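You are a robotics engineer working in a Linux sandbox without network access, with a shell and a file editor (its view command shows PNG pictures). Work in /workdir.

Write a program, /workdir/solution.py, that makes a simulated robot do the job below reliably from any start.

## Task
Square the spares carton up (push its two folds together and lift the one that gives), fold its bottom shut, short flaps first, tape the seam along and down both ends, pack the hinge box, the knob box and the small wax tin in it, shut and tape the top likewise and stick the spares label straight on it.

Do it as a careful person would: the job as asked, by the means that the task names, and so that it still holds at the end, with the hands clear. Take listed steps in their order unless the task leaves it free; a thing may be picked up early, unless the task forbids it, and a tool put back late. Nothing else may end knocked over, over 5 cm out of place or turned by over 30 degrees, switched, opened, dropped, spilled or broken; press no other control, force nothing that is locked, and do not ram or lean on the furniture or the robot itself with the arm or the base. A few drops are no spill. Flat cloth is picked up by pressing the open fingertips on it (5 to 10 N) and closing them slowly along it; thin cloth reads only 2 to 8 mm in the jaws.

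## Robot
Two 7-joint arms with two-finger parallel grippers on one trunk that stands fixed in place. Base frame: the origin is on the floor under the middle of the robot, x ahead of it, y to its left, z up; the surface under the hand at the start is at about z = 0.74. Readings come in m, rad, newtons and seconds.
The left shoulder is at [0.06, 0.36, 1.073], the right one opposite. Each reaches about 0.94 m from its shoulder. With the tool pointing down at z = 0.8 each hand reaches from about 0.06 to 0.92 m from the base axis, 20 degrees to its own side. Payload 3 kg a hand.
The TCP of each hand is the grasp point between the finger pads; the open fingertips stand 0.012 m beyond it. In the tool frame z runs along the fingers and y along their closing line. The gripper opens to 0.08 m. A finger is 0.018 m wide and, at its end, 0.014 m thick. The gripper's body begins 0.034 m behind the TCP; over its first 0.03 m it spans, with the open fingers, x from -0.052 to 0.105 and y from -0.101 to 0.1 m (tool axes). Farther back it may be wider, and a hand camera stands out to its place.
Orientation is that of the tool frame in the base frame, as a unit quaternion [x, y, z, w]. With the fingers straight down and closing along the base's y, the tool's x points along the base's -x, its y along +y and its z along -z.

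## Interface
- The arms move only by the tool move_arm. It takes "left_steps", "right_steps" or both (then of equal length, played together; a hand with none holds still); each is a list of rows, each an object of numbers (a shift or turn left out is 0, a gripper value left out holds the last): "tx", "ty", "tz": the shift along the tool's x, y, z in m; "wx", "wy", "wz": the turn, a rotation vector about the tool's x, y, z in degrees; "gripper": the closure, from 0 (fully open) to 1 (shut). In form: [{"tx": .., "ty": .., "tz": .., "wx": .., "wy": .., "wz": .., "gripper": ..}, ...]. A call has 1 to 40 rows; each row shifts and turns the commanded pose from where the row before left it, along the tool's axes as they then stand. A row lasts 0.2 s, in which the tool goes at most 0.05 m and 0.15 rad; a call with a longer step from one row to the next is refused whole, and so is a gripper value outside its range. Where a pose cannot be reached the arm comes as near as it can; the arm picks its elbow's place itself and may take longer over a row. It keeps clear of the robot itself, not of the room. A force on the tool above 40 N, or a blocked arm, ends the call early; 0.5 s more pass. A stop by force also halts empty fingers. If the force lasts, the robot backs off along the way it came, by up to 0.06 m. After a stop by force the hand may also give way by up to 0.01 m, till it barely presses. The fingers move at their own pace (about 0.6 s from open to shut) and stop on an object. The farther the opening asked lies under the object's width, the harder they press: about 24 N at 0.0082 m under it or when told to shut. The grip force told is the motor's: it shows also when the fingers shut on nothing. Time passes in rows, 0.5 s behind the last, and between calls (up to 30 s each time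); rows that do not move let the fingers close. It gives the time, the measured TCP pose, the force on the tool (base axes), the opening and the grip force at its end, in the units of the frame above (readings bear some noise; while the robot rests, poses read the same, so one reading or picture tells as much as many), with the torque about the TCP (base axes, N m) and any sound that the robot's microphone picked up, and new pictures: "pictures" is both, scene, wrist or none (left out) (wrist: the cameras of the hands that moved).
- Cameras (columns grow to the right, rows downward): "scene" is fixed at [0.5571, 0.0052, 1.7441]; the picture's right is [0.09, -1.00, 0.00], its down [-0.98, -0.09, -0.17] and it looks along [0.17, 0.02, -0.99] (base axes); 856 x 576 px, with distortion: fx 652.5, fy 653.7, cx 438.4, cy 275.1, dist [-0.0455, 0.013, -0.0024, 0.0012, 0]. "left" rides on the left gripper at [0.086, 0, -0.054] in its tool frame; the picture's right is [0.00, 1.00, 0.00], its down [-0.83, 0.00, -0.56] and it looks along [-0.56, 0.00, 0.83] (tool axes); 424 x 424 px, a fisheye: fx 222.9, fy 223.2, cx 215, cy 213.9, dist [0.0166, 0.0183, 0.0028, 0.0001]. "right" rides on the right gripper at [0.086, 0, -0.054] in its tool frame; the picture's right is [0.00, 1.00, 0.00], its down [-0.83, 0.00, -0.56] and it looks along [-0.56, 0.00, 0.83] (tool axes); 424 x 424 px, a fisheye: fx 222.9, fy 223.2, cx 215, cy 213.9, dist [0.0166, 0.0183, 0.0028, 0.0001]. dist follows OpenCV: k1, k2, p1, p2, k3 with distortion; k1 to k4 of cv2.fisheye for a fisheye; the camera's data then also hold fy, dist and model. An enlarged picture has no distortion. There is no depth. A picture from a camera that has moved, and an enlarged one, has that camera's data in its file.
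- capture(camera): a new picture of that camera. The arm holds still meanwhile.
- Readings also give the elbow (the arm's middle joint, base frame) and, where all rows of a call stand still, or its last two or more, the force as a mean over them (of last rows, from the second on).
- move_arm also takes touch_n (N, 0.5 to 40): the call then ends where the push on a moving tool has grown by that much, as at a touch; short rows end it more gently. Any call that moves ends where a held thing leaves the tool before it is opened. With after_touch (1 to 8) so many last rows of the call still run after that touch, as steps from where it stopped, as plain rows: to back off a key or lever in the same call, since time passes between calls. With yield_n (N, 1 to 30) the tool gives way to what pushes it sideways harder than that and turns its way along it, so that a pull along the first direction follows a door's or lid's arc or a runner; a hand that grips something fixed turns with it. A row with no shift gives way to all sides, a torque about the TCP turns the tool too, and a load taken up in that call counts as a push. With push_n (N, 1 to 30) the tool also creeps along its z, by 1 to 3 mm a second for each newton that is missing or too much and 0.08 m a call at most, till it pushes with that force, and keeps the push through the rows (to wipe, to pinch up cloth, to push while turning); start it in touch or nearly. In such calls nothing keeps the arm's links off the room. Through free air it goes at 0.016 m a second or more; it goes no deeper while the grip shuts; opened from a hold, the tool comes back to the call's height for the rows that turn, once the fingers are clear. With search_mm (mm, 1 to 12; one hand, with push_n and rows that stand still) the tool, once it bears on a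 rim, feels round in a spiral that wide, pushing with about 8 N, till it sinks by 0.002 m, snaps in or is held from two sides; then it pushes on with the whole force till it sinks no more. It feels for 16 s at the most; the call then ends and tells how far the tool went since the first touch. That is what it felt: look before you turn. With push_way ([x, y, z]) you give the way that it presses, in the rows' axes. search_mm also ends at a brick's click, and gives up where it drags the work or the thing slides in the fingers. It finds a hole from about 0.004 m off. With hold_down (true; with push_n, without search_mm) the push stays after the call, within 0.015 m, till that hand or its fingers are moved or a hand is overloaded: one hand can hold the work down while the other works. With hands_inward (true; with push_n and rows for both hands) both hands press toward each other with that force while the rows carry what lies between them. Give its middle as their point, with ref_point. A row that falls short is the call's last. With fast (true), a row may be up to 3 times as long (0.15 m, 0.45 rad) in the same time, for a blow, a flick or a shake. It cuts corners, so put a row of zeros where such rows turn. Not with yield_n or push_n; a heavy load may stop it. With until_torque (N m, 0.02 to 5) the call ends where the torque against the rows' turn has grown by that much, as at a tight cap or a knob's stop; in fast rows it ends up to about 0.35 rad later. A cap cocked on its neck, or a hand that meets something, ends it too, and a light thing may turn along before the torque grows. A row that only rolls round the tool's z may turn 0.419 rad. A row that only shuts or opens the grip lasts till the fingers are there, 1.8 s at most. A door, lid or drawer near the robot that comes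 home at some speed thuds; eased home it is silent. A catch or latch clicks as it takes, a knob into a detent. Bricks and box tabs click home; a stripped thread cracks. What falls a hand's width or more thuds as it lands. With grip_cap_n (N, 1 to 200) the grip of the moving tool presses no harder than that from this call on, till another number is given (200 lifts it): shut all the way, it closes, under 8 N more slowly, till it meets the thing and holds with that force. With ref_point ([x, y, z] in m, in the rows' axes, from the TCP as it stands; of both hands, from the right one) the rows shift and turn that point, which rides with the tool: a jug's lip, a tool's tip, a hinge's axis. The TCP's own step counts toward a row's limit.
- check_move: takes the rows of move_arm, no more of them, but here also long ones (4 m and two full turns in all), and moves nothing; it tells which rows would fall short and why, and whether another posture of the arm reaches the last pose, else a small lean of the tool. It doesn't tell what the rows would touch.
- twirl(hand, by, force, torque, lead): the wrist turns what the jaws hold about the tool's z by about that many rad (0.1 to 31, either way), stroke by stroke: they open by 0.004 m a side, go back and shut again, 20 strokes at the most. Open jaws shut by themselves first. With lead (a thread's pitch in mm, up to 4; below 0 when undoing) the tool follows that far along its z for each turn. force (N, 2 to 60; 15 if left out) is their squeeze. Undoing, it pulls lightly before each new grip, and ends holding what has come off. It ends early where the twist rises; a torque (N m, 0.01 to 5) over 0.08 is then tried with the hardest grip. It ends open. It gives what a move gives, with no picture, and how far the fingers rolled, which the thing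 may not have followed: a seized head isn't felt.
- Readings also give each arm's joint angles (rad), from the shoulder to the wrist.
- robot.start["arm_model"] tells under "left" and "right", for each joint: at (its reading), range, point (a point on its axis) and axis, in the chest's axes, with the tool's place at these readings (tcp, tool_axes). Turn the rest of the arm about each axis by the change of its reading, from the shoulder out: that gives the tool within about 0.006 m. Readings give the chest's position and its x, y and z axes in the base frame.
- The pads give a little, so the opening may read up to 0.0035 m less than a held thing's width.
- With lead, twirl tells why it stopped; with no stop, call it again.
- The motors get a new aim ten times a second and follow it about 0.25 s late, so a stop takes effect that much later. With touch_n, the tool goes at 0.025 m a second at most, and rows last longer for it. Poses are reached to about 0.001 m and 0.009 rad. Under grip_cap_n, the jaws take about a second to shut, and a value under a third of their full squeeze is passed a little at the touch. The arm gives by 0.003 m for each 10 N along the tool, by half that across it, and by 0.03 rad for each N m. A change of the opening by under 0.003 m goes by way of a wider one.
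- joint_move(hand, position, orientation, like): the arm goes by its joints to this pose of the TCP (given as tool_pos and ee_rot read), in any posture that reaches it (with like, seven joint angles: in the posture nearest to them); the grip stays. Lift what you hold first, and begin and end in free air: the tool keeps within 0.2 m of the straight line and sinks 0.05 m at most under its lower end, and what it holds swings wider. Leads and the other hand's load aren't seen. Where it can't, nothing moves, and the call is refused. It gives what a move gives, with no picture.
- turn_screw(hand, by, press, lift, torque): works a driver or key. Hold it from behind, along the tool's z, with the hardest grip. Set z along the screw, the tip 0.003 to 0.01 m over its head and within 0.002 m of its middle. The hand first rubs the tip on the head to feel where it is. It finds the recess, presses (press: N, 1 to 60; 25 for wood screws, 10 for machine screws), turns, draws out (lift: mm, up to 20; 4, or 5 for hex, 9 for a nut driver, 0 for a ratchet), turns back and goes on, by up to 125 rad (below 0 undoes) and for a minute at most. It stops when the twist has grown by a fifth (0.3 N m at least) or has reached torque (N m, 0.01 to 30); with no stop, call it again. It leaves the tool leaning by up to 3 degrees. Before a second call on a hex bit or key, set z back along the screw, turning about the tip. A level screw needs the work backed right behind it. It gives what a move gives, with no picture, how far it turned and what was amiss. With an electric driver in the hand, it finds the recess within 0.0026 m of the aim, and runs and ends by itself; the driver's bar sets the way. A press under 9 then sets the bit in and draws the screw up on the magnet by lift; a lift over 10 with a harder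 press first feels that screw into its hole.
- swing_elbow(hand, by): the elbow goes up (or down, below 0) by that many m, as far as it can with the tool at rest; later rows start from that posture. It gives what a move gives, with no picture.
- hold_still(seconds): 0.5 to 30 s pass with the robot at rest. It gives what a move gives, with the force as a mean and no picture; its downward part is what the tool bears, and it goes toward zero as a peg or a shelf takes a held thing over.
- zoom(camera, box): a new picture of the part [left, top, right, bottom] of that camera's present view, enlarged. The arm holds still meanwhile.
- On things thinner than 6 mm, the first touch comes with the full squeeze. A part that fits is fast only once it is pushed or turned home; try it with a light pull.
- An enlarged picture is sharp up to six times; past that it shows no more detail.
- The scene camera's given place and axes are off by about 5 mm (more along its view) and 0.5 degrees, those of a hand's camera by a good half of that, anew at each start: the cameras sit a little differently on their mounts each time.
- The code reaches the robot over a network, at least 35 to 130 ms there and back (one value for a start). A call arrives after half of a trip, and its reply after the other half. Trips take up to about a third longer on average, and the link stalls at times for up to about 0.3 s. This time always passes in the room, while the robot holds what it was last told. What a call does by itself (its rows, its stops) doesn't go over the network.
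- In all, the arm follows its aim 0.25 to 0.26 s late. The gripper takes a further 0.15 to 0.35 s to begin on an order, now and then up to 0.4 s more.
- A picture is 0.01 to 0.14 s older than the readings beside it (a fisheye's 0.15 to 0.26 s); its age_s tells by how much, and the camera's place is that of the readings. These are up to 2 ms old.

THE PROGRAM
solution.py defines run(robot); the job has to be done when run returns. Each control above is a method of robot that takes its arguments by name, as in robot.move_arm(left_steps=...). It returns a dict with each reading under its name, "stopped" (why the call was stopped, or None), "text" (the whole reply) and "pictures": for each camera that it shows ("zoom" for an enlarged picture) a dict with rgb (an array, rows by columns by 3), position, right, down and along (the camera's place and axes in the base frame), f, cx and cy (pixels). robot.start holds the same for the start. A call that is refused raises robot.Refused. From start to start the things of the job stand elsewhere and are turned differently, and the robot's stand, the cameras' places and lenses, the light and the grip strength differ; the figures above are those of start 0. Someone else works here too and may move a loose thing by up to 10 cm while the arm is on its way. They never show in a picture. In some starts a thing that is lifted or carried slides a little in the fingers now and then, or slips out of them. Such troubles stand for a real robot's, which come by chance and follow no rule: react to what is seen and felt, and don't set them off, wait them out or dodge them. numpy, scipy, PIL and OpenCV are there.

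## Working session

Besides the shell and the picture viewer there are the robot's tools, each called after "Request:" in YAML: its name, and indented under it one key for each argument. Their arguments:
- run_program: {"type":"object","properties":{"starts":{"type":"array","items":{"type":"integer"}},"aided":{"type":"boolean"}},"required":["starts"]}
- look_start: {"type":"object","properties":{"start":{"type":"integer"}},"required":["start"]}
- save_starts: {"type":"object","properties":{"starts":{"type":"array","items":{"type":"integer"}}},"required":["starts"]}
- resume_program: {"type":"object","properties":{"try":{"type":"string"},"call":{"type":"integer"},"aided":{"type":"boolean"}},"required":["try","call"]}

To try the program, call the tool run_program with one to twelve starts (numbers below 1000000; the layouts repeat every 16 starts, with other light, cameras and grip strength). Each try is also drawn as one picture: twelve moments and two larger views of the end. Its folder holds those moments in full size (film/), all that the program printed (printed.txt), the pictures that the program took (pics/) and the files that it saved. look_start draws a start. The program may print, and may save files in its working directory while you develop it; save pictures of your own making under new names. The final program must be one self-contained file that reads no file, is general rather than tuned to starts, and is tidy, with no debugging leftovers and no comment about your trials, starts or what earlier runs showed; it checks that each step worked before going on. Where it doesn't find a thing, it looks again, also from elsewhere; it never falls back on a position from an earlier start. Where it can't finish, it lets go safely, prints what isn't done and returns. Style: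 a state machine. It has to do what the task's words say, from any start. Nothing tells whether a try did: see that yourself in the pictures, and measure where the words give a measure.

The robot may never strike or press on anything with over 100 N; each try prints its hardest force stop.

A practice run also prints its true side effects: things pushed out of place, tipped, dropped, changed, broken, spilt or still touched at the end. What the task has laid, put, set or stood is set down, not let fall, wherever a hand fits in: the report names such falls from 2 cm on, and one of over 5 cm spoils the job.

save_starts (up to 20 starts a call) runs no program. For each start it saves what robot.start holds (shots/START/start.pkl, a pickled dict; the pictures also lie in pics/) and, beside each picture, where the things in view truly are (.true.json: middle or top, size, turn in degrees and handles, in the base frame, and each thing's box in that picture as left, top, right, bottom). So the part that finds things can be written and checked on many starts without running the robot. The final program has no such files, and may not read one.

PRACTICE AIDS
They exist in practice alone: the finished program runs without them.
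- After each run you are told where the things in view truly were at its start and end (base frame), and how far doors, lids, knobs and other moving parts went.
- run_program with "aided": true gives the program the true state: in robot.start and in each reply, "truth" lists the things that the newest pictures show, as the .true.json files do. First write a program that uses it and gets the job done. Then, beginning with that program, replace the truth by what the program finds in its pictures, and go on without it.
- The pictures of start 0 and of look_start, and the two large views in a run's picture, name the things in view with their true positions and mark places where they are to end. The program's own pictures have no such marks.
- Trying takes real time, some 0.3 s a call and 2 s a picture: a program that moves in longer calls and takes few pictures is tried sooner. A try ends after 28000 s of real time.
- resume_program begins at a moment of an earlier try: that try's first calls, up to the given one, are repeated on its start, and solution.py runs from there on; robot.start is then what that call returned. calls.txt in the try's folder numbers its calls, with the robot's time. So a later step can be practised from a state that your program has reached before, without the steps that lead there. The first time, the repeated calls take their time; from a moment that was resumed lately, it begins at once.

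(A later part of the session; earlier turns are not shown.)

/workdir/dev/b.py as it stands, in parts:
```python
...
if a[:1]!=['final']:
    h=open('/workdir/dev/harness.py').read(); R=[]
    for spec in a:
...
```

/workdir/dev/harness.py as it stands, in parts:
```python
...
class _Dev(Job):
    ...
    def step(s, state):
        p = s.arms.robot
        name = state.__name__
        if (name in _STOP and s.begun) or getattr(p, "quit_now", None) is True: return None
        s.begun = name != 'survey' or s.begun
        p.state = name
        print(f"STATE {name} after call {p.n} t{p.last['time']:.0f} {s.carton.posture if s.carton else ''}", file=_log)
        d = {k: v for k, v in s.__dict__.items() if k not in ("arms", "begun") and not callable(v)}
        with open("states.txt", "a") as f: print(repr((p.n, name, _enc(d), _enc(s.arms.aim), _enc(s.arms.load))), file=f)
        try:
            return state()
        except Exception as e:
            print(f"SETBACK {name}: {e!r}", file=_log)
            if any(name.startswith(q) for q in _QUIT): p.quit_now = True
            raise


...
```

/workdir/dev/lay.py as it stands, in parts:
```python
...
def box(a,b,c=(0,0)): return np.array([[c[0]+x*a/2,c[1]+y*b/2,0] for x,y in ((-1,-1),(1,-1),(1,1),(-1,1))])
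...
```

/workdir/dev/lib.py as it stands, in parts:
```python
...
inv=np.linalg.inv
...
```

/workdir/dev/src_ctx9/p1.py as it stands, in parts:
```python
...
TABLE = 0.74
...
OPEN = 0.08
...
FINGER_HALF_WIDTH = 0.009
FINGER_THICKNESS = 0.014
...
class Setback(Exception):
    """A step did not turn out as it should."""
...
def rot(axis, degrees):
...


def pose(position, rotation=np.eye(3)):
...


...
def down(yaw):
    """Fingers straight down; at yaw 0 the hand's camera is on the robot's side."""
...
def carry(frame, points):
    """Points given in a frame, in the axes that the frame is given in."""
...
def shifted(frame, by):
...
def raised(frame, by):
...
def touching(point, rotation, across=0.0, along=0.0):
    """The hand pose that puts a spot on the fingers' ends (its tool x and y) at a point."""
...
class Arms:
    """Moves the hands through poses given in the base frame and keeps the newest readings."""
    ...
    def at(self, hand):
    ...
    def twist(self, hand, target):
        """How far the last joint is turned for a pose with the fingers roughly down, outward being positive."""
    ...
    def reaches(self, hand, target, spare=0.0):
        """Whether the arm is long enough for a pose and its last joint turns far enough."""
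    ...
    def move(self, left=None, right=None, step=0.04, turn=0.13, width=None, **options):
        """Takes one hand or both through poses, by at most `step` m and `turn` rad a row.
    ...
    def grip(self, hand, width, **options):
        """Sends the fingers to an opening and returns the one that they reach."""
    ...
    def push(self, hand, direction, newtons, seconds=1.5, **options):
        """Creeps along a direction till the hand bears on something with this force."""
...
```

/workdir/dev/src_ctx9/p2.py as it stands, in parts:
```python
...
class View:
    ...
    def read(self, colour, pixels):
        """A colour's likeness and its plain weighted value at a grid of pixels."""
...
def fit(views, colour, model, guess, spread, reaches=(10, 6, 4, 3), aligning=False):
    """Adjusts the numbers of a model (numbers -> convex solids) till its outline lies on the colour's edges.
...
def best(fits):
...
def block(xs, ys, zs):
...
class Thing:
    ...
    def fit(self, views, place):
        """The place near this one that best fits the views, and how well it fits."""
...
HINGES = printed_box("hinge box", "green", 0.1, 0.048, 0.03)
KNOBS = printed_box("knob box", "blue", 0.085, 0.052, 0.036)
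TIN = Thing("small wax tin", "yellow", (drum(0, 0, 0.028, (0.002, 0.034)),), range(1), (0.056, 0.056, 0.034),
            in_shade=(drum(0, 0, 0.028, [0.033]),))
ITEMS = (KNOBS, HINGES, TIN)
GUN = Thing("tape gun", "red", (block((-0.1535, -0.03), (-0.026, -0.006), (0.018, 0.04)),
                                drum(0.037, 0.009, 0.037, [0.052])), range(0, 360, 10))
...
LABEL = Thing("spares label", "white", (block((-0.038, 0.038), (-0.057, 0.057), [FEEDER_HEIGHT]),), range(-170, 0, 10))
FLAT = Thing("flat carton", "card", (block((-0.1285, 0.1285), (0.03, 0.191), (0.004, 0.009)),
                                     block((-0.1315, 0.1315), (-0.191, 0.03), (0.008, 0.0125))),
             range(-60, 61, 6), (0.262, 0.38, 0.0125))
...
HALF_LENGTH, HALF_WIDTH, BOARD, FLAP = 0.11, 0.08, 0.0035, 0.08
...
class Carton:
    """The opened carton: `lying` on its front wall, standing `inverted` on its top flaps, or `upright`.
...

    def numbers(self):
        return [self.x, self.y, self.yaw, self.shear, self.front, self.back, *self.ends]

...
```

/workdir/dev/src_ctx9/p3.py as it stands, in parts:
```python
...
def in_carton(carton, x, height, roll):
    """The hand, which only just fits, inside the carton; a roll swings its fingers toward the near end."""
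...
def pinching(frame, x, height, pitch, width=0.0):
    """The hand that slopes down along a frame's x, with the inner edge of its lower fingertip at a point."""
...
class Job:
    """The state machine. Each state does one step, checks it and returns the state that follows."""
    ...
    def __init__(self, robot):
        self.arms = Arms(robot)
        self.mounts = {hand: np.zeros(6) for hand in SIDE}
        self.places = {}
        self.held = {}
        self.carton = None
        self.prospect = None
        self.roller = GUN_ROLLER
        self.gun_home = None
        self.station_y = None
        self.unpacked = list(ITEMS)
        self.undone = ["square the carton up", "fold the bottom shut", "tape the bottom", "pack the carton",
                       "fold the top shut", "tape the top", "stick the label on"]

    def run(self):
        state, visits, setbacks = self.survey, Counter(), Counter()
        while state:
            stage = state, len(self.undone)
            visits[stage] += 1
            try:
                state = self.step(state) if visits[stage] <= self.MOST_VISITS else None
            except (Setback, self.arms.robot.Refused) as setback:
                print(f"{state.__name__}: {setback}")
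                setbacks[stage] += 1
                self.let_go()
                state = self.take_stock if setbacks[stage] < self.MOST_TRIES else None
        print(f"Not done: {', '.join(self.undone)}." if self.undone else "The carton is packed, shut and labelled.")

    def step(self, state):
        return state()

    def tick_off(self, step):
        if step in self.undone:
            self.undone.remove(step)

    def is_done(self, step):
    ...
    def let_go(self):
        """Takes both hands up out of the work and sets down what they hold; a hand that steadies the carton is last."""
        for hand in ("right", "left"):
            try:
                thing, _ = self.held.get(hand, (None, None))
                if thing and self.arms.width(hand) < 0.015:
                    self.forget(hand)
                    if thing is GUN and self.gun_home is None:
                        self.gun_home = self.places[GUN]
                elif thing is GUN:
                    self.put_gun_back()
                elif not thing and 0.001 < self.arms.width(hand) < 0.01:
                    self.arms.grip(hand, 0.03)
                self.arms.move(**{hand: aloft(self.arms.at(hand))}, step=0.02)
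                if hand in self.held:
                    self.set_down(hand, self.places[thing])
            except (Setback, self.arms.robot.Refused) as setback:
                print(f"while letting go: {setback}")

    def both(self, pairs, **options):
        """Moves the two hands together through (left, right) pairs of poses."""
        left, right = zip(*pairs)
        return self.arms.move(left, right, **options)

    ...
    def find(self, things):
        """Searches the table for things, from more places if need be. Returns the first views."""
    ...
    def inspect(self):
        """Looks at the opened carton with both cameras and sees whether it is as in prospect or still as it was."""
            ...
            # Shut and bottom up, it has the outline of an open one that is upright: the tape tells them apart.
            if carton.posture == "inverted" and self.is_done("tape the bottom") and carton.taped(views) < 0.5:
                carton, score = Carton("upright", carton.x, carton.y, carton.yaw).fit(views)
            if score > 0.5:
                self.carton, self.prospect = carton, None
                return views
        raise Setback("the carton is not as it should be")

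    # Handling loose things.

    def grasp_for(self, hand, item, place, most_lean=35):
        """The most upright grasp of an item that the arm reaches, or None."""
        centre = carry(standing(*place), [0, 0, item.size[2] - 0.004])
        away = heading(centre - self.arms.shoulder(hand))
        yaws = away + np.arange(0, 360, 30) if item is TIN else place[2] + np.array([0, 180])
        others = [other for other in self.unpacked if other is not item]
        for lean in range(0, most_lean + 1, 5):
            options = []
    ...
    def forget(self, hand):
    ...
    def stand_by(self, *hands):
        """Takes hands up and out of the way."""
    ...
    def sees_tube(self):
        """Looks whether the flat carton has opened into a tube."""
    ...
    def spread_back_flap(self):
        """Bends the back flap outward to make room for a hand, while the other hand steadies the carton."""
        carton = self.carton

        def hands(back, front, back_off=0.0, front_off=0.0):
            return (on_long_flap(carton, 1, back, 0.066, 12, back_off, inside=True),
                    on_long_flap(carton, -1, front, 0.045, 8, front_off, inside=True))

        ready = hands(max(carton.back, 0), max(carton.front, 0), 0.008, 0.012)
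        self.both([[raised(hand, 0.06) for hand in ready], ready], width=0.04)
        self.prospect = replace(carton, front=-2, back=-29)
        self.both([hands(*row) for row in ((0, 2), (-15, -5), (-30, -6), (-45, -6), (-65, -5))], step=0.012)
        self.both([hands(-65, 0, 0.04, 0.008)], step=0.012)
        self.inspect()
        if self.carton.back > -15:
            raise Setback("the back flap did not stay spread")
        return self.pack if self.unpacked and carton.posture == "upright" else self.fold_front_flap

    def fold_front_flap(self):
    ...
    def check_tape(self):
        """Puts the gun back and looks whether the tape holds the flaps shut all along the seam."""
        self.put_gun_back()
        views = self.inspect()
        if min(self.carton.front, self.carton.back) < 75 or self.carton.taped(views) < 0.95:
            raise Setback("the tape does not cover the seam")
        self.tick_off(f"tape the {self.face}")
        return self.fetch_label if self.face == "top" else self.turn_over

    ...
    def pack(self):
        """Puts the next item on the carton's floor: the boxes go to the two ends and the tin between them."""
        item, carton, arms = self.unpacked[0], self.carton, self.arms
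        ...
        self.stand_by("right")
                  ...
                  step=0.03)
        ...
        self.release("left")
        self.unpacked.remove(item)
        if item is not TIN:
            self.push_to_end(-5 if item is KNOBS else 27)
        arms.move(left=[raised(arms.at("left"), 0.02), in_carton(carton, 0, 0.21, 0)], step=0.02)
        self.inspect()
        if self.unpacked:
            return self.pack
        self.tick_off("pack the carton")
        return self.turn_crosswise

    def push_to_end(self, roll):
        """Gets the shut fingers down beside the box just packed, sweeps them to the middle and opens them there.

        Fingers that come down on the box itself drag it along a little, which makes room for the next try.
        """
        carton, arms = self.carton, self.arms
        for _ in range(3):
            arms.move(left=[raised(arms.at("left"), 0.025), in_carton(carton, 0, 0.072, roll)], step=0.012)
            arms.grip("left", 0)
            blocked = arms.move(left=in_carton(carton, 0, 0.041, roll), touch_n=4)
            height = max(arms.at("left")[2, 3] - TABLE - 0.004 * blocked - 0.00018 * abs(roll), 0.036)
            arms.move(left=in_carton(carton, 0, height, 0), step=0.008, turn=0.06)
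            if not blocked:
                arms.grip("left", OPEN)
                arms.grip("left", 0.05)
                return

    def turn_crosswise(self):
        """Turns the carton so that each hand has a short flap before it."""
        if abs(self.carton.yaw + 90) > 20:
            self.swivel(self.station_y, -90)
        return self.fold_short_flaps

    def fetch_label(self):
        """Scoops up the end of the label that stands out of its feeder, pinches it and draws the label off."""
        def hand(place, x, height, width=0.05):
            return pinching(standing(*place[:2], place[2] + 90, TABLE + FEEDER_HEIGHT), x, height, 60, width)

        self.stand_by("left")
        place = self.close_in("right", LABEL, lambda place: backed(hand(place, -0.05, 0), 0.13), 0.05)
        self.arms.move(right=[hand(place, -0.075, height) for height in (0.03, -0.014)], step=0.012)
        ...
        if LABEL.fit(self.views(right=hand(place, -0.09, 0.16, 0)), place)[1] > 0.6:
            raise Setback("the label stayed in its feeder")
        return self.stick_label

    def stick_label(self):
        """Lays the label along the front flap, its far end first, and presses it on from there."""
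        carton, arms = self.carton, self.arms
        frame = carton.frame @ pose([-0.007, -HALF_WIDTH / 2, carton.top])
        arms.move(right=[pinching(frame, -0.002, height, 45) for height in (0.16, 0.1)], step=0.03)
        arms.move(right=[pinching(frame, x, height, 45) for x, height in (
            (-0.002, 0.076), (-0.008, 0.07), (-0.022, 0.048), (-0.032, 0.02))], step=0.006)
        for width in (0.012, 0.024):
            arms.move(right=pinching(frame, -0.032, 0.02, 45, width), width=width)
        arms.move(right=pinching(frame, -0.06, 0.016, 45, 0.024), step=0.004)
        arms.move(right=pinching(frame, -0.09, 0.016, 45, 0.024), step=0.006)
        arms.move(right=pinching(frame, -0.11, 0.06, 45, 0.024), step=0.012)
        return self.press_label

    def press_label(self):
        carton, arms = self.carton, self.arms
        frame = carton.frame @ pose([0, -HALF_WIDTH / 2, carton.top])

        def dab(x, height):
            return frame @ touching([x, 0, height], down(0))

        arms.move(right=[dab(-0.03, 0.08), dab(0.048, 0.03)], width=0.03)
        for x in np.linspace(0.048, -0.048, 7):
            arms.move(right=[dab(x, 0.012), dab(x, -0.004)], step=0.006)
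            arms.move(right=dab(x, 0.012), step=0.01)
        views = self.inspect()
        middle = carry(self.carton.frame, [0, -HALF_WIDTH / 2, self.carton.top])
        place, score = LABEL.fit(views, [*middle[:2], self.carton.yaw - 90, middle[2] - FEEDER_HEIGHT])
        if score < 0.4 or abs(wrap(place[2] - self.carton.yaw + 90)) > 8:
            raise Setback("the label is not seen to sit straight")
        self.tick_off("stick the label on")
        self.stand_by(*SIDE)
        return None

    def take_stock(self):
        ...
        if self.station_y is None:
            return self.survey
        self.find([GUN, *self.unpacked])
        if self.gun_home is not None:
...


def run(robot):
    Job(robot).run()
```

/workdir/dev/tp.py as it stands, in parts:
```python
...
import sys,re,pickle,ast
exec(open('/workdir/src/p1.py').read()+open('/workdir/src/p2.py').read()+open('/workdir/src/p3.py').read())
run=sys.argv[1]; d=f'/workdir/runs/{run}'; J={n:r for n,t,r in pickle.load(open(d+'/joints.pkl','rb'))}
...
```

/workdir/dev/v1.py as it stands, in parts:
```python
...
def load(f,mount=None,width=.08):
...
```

```bash
cd /workdir; python3 - <<'E'
import re
p='src/p3.py'; s=open(p).read()
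def rep(a,b):
    global s
    assert s.count(a)==1,(s.count(a),a)
    s=s.replace(a,b)
def between(a,b,new):
    global s
    i=s.index(a); j=s.index(b,i); s=s[:i]+new+s[j:]

between('    def run(self):\n        state, visits','    def tick_off','''    def run(self):
        state = self.survey
        while state:
            state = self.step(state)
        print(f"Not done: {', '.join(self.undone)}." if self.undone else "The carton is packed, shut and labelled.")

    def step(self, state):
        """Runs a state and returns the next one. A setback leads to take_stock, unless it keeps coming back."""
        stage = state.__name__, len(self.undone)
        self.visits[stage] += 1
        try:
            return state() if self.visits[stage] <= self.MOST_VISITS else None
        except (Setback, self.arms.robot.Refused) as setback:
            print(f"{state.__name__}: {setback}")
            self.setbacks[stage] += 1
            self.let_go()
            return self.take_stock if self.setbacks[stage] < self.MOST_TRIES else None

''')
rep('''        self.arms = Arms(robot)
''','''        self.arms = Arms(robot)
        self.visits, self.setbacks = Counter(), Counter()
''')
rep('''                    self.forget(hand)
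                    if thing is GUN and self.gun_home is None:
                        self.gun_home = self.places[GUN]
                elif thing is GUN:''','''                    self.note_loss(hand, thing)
                elif thing is GUN:''')
rep('''    def both(self, pairs''','''    def note_loss(self, hand, thing):
        """A gun that has slipped out has to go back to its place; an item that fell into the carton stays there."""
        self.forget(hand)
        if thing is GUN and self.gun_home is None:
            self.gun_home = self.places[GUN]
        if thing in self.unpacked and self.carton and self.carton.is_under(self.arms.at(hand)[:3, 3]):
            self.unpacked.remove(thing)

    def both(self, pairs''')
rep('''    # Handling loose things.
''','''    def look_inside(self):
        """Looks down into the open carton. Returns how far along the seam each item that is seen there lies."""
        frame, seen = self.carton.frame, {}
        views = self.views(left=in_carton(self.carton, 0, 0.21, 0))
        for item in ITEMS:
            place, score = best(item.fit(views, [*spot[:2], self.carton.yaw + 90, spot[2]])
                                for spot in carry(frame, block(np.linspace(-0.084, 0.084, 13), [-0.025], [2 * BOARD])))
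            if score > 0.6 and self.carton.is_under([*place[:2], 0]):
                seen[item] = carry(np.linalg.inv(frame), [*place[:2], 0])[0]
        self.unpacked = [item for item in self.unpacked if item not in seen]
        return seen

    # Handling loose things.
''')
between('''        self.unpacked.remove(item)
        if item is not TIN:''','    def turn_crosswise','''        self.unpacked.remove(item)
        self.leave_carton()
        return self.make_room

    def leave_carton(self):
        self.arms.move(left=[raised(self.arms.at("left"), 0.025), in_carton(self.carton, 0, 0.21, 0)], step=0.02)

    def make_room(self):
        """Pushes the boxes in the carton to its two ends, so that the middle is free for what is still to come."""
        for _ in range(5):
            seen = self.look_inside()
            ways = [way for box, way in ((KNOBS, -1), (HINGES, 1))
                    if box not in self.unpacked and way * seen.get(box, 0) < box.size[1] / 2 + 0.046]
            if not ways or not self.unpacked:
                break
            self.shove(ways[0])
        self.inspect()
        if self.unpacked:
            return self.pack
        self.tick_off("pack the carton")
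        return self.turn_crosswise

    def shove(self, way):
        """Lowers the shut fingers into the middle of the carton and opens them, which pushes a box toward an end.

        Where they come down on the box itself, they drag it that way by its lid, which makes room for the next try.
        """
        arms = self.arms

        def swung(share, height):
            return in_carton(self.carton, 0.005 * way * share, height, -5 * way * share)

        arms.move(left=swung(-1, 0.07), step=0.02, width=0)
        if arms.move(left=swung(-1, 0.04), touch_n=3):
            arms.push("left", -Z, 5)
            arms.move(left=swung(1, arms.aim["left"][2, 3] - TABLE), step=0.004, turn=0.04)
        else:
            arms.move(left=swung(0, 0.039), step=0.008)
            arms.grip("left", OPEN)
            arms.grip("left", 0.05)
        self.leave_carton()

''')
rep('''        return self.pack if self.unpacked and carton.posture == "upright" else self.fold_front_flap
''','''        return self.pack if self.unpacked and self.face == "top" else self.fold_front_flap
''')
rep('''            raise Setback("the label stayed in its feeder")
''','''            raise Setback("the label stayed in its feeder")
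        del self.places[LABEL]
''')
between('    def stick_label','        views = self.inspect()\n        middle = carry','''    def stick_label(self):
        """Lays the label along the front flap; the left hand pins its far end while the right one peels off it."""
        carton, arms = self.carton, self.arms
        frame = carton.frame @ pose([-0.007, -HALF_WIDTH / 2, carton.top])
        pin = frame @ touching([0.04, 0.01, 0], rot(Y, 8) @ down(180), -FINGER_HALF_WIDTH, (OPEN + FINGER_THICKNESS) / 2)
        arms.move(right=[pinching(frame, -0.002, height, 45) for height in (0.16, 0.1)], step=0.03)
        arms.move(right=[pinching(frame, x, height, 45) for x, height in (
            (-0.002, 0.076), (-0.008, 0.07), (-0.022, 0.048), (-0.032, 0.02))], step=0.006)
        arms.move(left=[shifted(pin, [0.01, 0.2, 0.1]), shifted(pin, [0.015, 0.07, 0.03])], width=OPEN)
        arms.move(left=[shifted(pin, [0.005, 0, 0.02]), pin], step=0.01)
        arms.push("left", -Z, 10)
        for width in (0.012, 0.024):
            arms.move(right=pinching(frame, -0.032 - width / 4, 0.02, 45, width), width=width)
        arms.move(right=pinching(frame, -0.06, 0.016, 45, 0.024), step=0.004)
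        arms.move(right=pinching(frame, -0.09, 0.016, 45, 0.024), step=0.006)
        arms.move(right=pinching(frame, -0.11, 0.06, 45, 0.024), step=0.012)
        return self.press_label

    def press_label(self):
        """Presses the label on from end to end and looks whether it sits straight."""
        carton, arms = self.carton, self.arms
        frame = carton.frame @ pose([0, -HALF_WIDTH / 2, carton.top])

        def dab(x, height):
            return frame @ touching([x, 0, height], down(180))

        self.stand_by("right")
        arms.move(left=[raised(arms.at("left"), 0.02), dab(0.048, 0.03)], step=0.02)
        arms.grip("left", 0.03)
        for x in np.linspace(0.048, -0.048, 7):
            arms.move(left=[dab(x, 0.012), dab(x, -0.004)], step=0.006)
            arms.move(left=dab(x, 0.012), step=0.01)
''')
between('        self.find([GUN, *self.unpacked])','\n\ndef run(robot)','''        self.find([GUN])
        if self.gun_home is not None:
            return self.return_gun
        if self.carton:
            self.inspect()
        elif not self.sees_tube():
            self.find([FLAT, *ITEMS])
            return self.clear_space
        carton = self.carton
        if carton.posture == "lying":
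            return self.stand_up
        self.tick_off("square the carton up")
        if self.is_done("tape the top"):
            if LABEL in self.places:
                return self.fetch_label
            return self.stick_label if self.arms.width("right") < 0.002 else self.press_label
        if self.is_done(f"tape the {self.face}"):
            return self.turn_over
        if self.face == "top" and not self.is_done("pack the carton"):
            return self.find_unpacked if carton.back < -15 else self.spread_back_flap
        if carton.front > 34:
            return self.hold_shut if carton.back > 34 else self.fold_back_flap
        if carton.front > 12:
            return self.fold_front_flap
        return self.turn_lengthwise if min(carton.ends) > 40 else self.turn_crosswise

    def find_unpacked(self):
        """Sees which items are in the carton and where on the table the others are."""
        self.look_inside()
        self.find(self.unpacked)
        return self.make_room
''')
open(p,'w').write(s)
p='src/p2.py'; s=open(p).read()
rep('''    def numbers(self):''','''    def is_under(self, point):
        return np.all(np.abs(carry(np.linalg.inv(self.frame), point)[:2]) < [HALF_LENGTH, HALF_WIDTH])

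    def numbers(self):''')
open(p,'w').write(s)
p='dev/harness.py'; s=open(p).read()
rep('''if k not in ("arms", "begun")''','''if k not in ("arms", "begun", "visits", "setbacks")''')
between('''        try:
            return state()''','\n\ndef run(robot)','''        def logged():
            try:
                return state()
            except Exception as e:
                print(f"SETBACK {name}: {e!r}", file=_log)
                if any(name.startswith(q) for q in _QUIT): p.quit_now = True
                raise
        logged.__name__ = name
        return Job.step(s, logged)

    def look_inside(s):
        seen = Job.look_inside(s)
        T = {t["name"]: t for t in s.arms.reply.get("truth") or []}
        print("    INSIDE", {k.name[-9:]: round(v * 1000) for k, v in seen.items()}, "truth",
              {k[-9:]: (np.round(carry(np.linalg.inv(s.carton.frame), t["centre"]) * 1000).astype(int).tolist(), t["tilt"]) for k, t in T.items() if k in ("hinge box", "knob box", "small wax tin") and s.carton.is_under(t["centre"])}, file=_log)
        return seen
''')
open(p,'w').write(s)
E
cat dev/chk.py; cat dev/dry.py | head -40; python3 dev/b.py; grep -n "leave_carton" -B14 src/p3.py | sed -n 1,24p
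```

```text
import ast,builtins,sys
src=open('/workdir/solution.py').read(); t=ast.parse(src)
d=set(dir(builtins))
for n in ast.walk(t):
    if isinstance(n,ast.Name) and not isinstance(n.ctx,ast.Load): d.add(n.id)
    elif isinstance(n,(ast.FunctionDef,ast.ClassDef)): d.add(n.name)
    elif isinstance(n,ast.arg): d.add(n.arg)
    elif isinstance(n,ast.alias): d.add((n.asname or n.name).split('.')[0])
    elif isinstance(n,ast.ExceptHandler) and n.name: d.add(n.name)
bad={(n.id,n.lineno) for n in ast.walk(t) if isinstance(n,ast.Name) and n.id not in d}
if bad: print('UNDEFINED',bad)
# kinematic dry run with ideal perception
import sys,pickle
from kin import Kin
from lay import layout
import lib
src=''.join(open(f'/workdir/src/p{i}.py').read() for i in (1,2,3)); exec(src)
class Refused(Exception): pass
class Fake:
    Refused=Refused
    def __init__(s,n):
        st=pickle.load(open(f'/workdir/shots/{n}/start.pkl','rb')); s.start=st; s.k={h:Kin(h,st) for h in SIDE}; s.q={h:s.k[h].at for h in SIDE}
        s.T={h:pose(st[h+'_tool_pos'],Rotation.from_quat(st[h+'_ee_rot']).as_matrix()) for h in SIDE}; s.w=dict(left=.08,right=.08); s.t=0; s.state=''; s.worst={}; s.job=None; s.expect=.003
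    def move_arm(s,**kw):
        for h in SIDE:
            rows=kw.get(h+'_steps',[]); assert len(rows)<=40
            for r in rows:
                t=np.array([r.get(k,0) for k in('tx','ty','tz')]); w=np.radians([r.get(k,0) for k in('wx','wy','wz')]); assert np.linalg.norm(t)<=.05 and np.linalg.norm(w)<=.15,(t,w)
                s.T[h]=s.T[h]@pose(t,Rotation.from_rotvec(w).as_matrix())
                if 'gripper' in r: s.w[h]=max(.08*(1-r['gripper']),s.expect if len(rows)==1 else 0)
                if np.linalg.norm(t)+np.linalg.norm(w)>0:
                    s.q[h],e=s.k[h].ik(s.T[h],s.q[h],7,.1)
                    if e>.004 and abs(s.q[h][0])>1.5: s.q[h],e=s.k[h].ik(s.T[h],np.r_[s.k[h].at[:3],s.q[h][3:]],40,.1)
                    m=s.k[h].margin(s.q[h]); key=(s.state,h)
                    if e>.004 and e>s.worst.get(key,(0,))[0]: s.worst[key]=(round(e,3),int(m.argmin()+1),round(m.min(),2),s.T[h][:3,3].round(2).tolist(),round(heading(-s.T[h][:3,0])))
        s.t+=.2*max(len(kw.get(h+'_steps',[])) for h in SIDE)+.6
        r={'stopped':None,'heard':'rip snap','chest position':s.start['chest position'],'pictures':{}}
        for h in SIDE: r.update({h+'_joint angles':[0]*7,h+'_tool_pos':s.T[h][:3,3],h+'_ee_rot':Rotation.from_matrix(s.T[h][:3,:3]).as_quat(),h+'_ft_force':[0,10*SIDE[h]*(s.state=='square_up'),0],h+'_grip_width':s.w[h]})
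        return r
def dry(n):
    L=layout(n); R=Fake(n); pl=lambda T: np.array([T[0,3],T[1,3],heading(T[:3,0]),TABLE])
    truth={FLAT:pl(L['carton']),GUN:pl(L['gun']),LABEL:pl(L['label']),HINGES:pl(L['hinge']),KNOBS:pl(L['knob']),TIN:pl(L['tin'])}
    Thing.search=lambda s,v: (truth[s],1); Thing.fit=lambda s,v,p,**k: (np.array(p),0 if s is LABEL and R.w['right']<.01 else 1); Carton.fit=lambda s,v:(s,1)
    globals()['fit']=lambda v,c,m,g,*a,**k:(np.array(g),1); log=[]
    class J(Job):
        def views(s,width=None,**w): s.arms.move(**w,width=width); s.arms.rest(*w); return []
        def step(s,st): R.state=st.__name__+('2' if s.carton and s.carton.posture=='upright' else ''); return st()
        def pick_up(s,h,t,g,w):
            R.expect=w; super().pick_up(h,t,g,w); R.expect=.003; G=s.held[h][1]
            if t is not GUN and 'clear' in R.state: log.append(f'{h[0]}:{t.name[:4]} lean{np.degrees(np.arccos(min(1,-G[2,2]))):.0f}')
        def set_down(s,h,p):
803-
804-    def pack(self):
805-        """Puts the next item on the carton's floor: the boxes go to the two ends and the tin between them."""
806-        item, carton, arms = self.unpacked[0], self.carton, self.arms
807-        x, roll, lowest = {KNOBS: (0, 26, 0.04), HINGES: (0.006, -7, 0.044), TIN: (0.003, 3, 0.03)}[item]
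808-        self.stand_by("right")
809-        self.pick_up("left", item, lambda place: self.grasp_for("left", item, place, 10), item.size[1])
810-        arms.move(left=[aloft(arms.at("left"), TABLE + 0.26), in_carton(carton, x, 0.26, roll), in_carton(carton, x, 0.2, roll)],
811-                  step=0.03)
812-        arms.move(left=in_carton(carton, x, lowest, roll), touch_n=4)
813-        if arms.at("left")[2, 3] > TABLE + lowest + 0.05:
814-            raise Setback(f"the {item.name} does not go in")
815-        self.release("left")
816-        self.unpacked.remove(item)
817:        self.leave_carton()
818-        return self.make_room
819-
820:    def leave_carton(self):
--
842-        """
843-        arms = self.arms
844-
845-        def swung(share, height):
846-            return in_carton(self.carton, 0.005 * way * share, height, -5 * way * share)
```

```bash
cd /workdir; python3 - <<'E'
p='src/p3.py'; s=open(p).read()
a='touching([0.04, 0.01, 0], rot(Y, 8) @ down(180), -FINGER_HALF_WIDTH, (OPEN + FINGER_THICKNESS) / 2)'
assert a in s
s=s.replace(a,'touching([0.046, 0.01, 0], rot(Y, 8) @ down(180), FINGER_HALF_WIDTH, (OPEN + FINGER_THICKNESS) / 2)')
open(p,'w').write(s)
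exec(''.join(open(f'/workdir/src/p{i}.py').read() for i in (1,2,3)))
import pickle,time
class R: start=pickle.load(open('/workdir/shots/116/start.pkl','rb'))
A=Arms(R)
for x,y in ((.64,-.05),(.66,-.06),(.64,.1)):
    c=Carton('upright',x,y,0); frame = c.frame @ pose([-0.007, -HALF_WIDTH / 2, c.top])
    pin = frame @ touching([0.046, 0.01, 0], rot(Y, 8) @ down(180), FINGER_HALF_WIDTH, (OPEN + FINGER_THICKNESS) / 2)
    d=c.frame @ pose([0, -HALF_WIDTH / 2, c.top])@touching([.048,0,0],down(180))
    print(pin[:3,3],A.reaches('left',pin),A.twist('left',pin),A.reaches('left',d),A.reaches('left',d,.02),A.twist('left',d), c.is_under([x,y+.05,1]),c.is_under([x,y+.1,1]))
E
python3 dev/b.py
```

```text
[ 0.67175766 -0.033       0.85788577] True -148.48420036609377 True True -144.3744030101169 True False
[ 0.69175766 -0.043       0.85788577] True -148.6269954683562 False False -144.62824587020498 True False
[0.67175766 0.117      0.85788577] True -159.23319905349138 True True -154.46198797520748 True False
```

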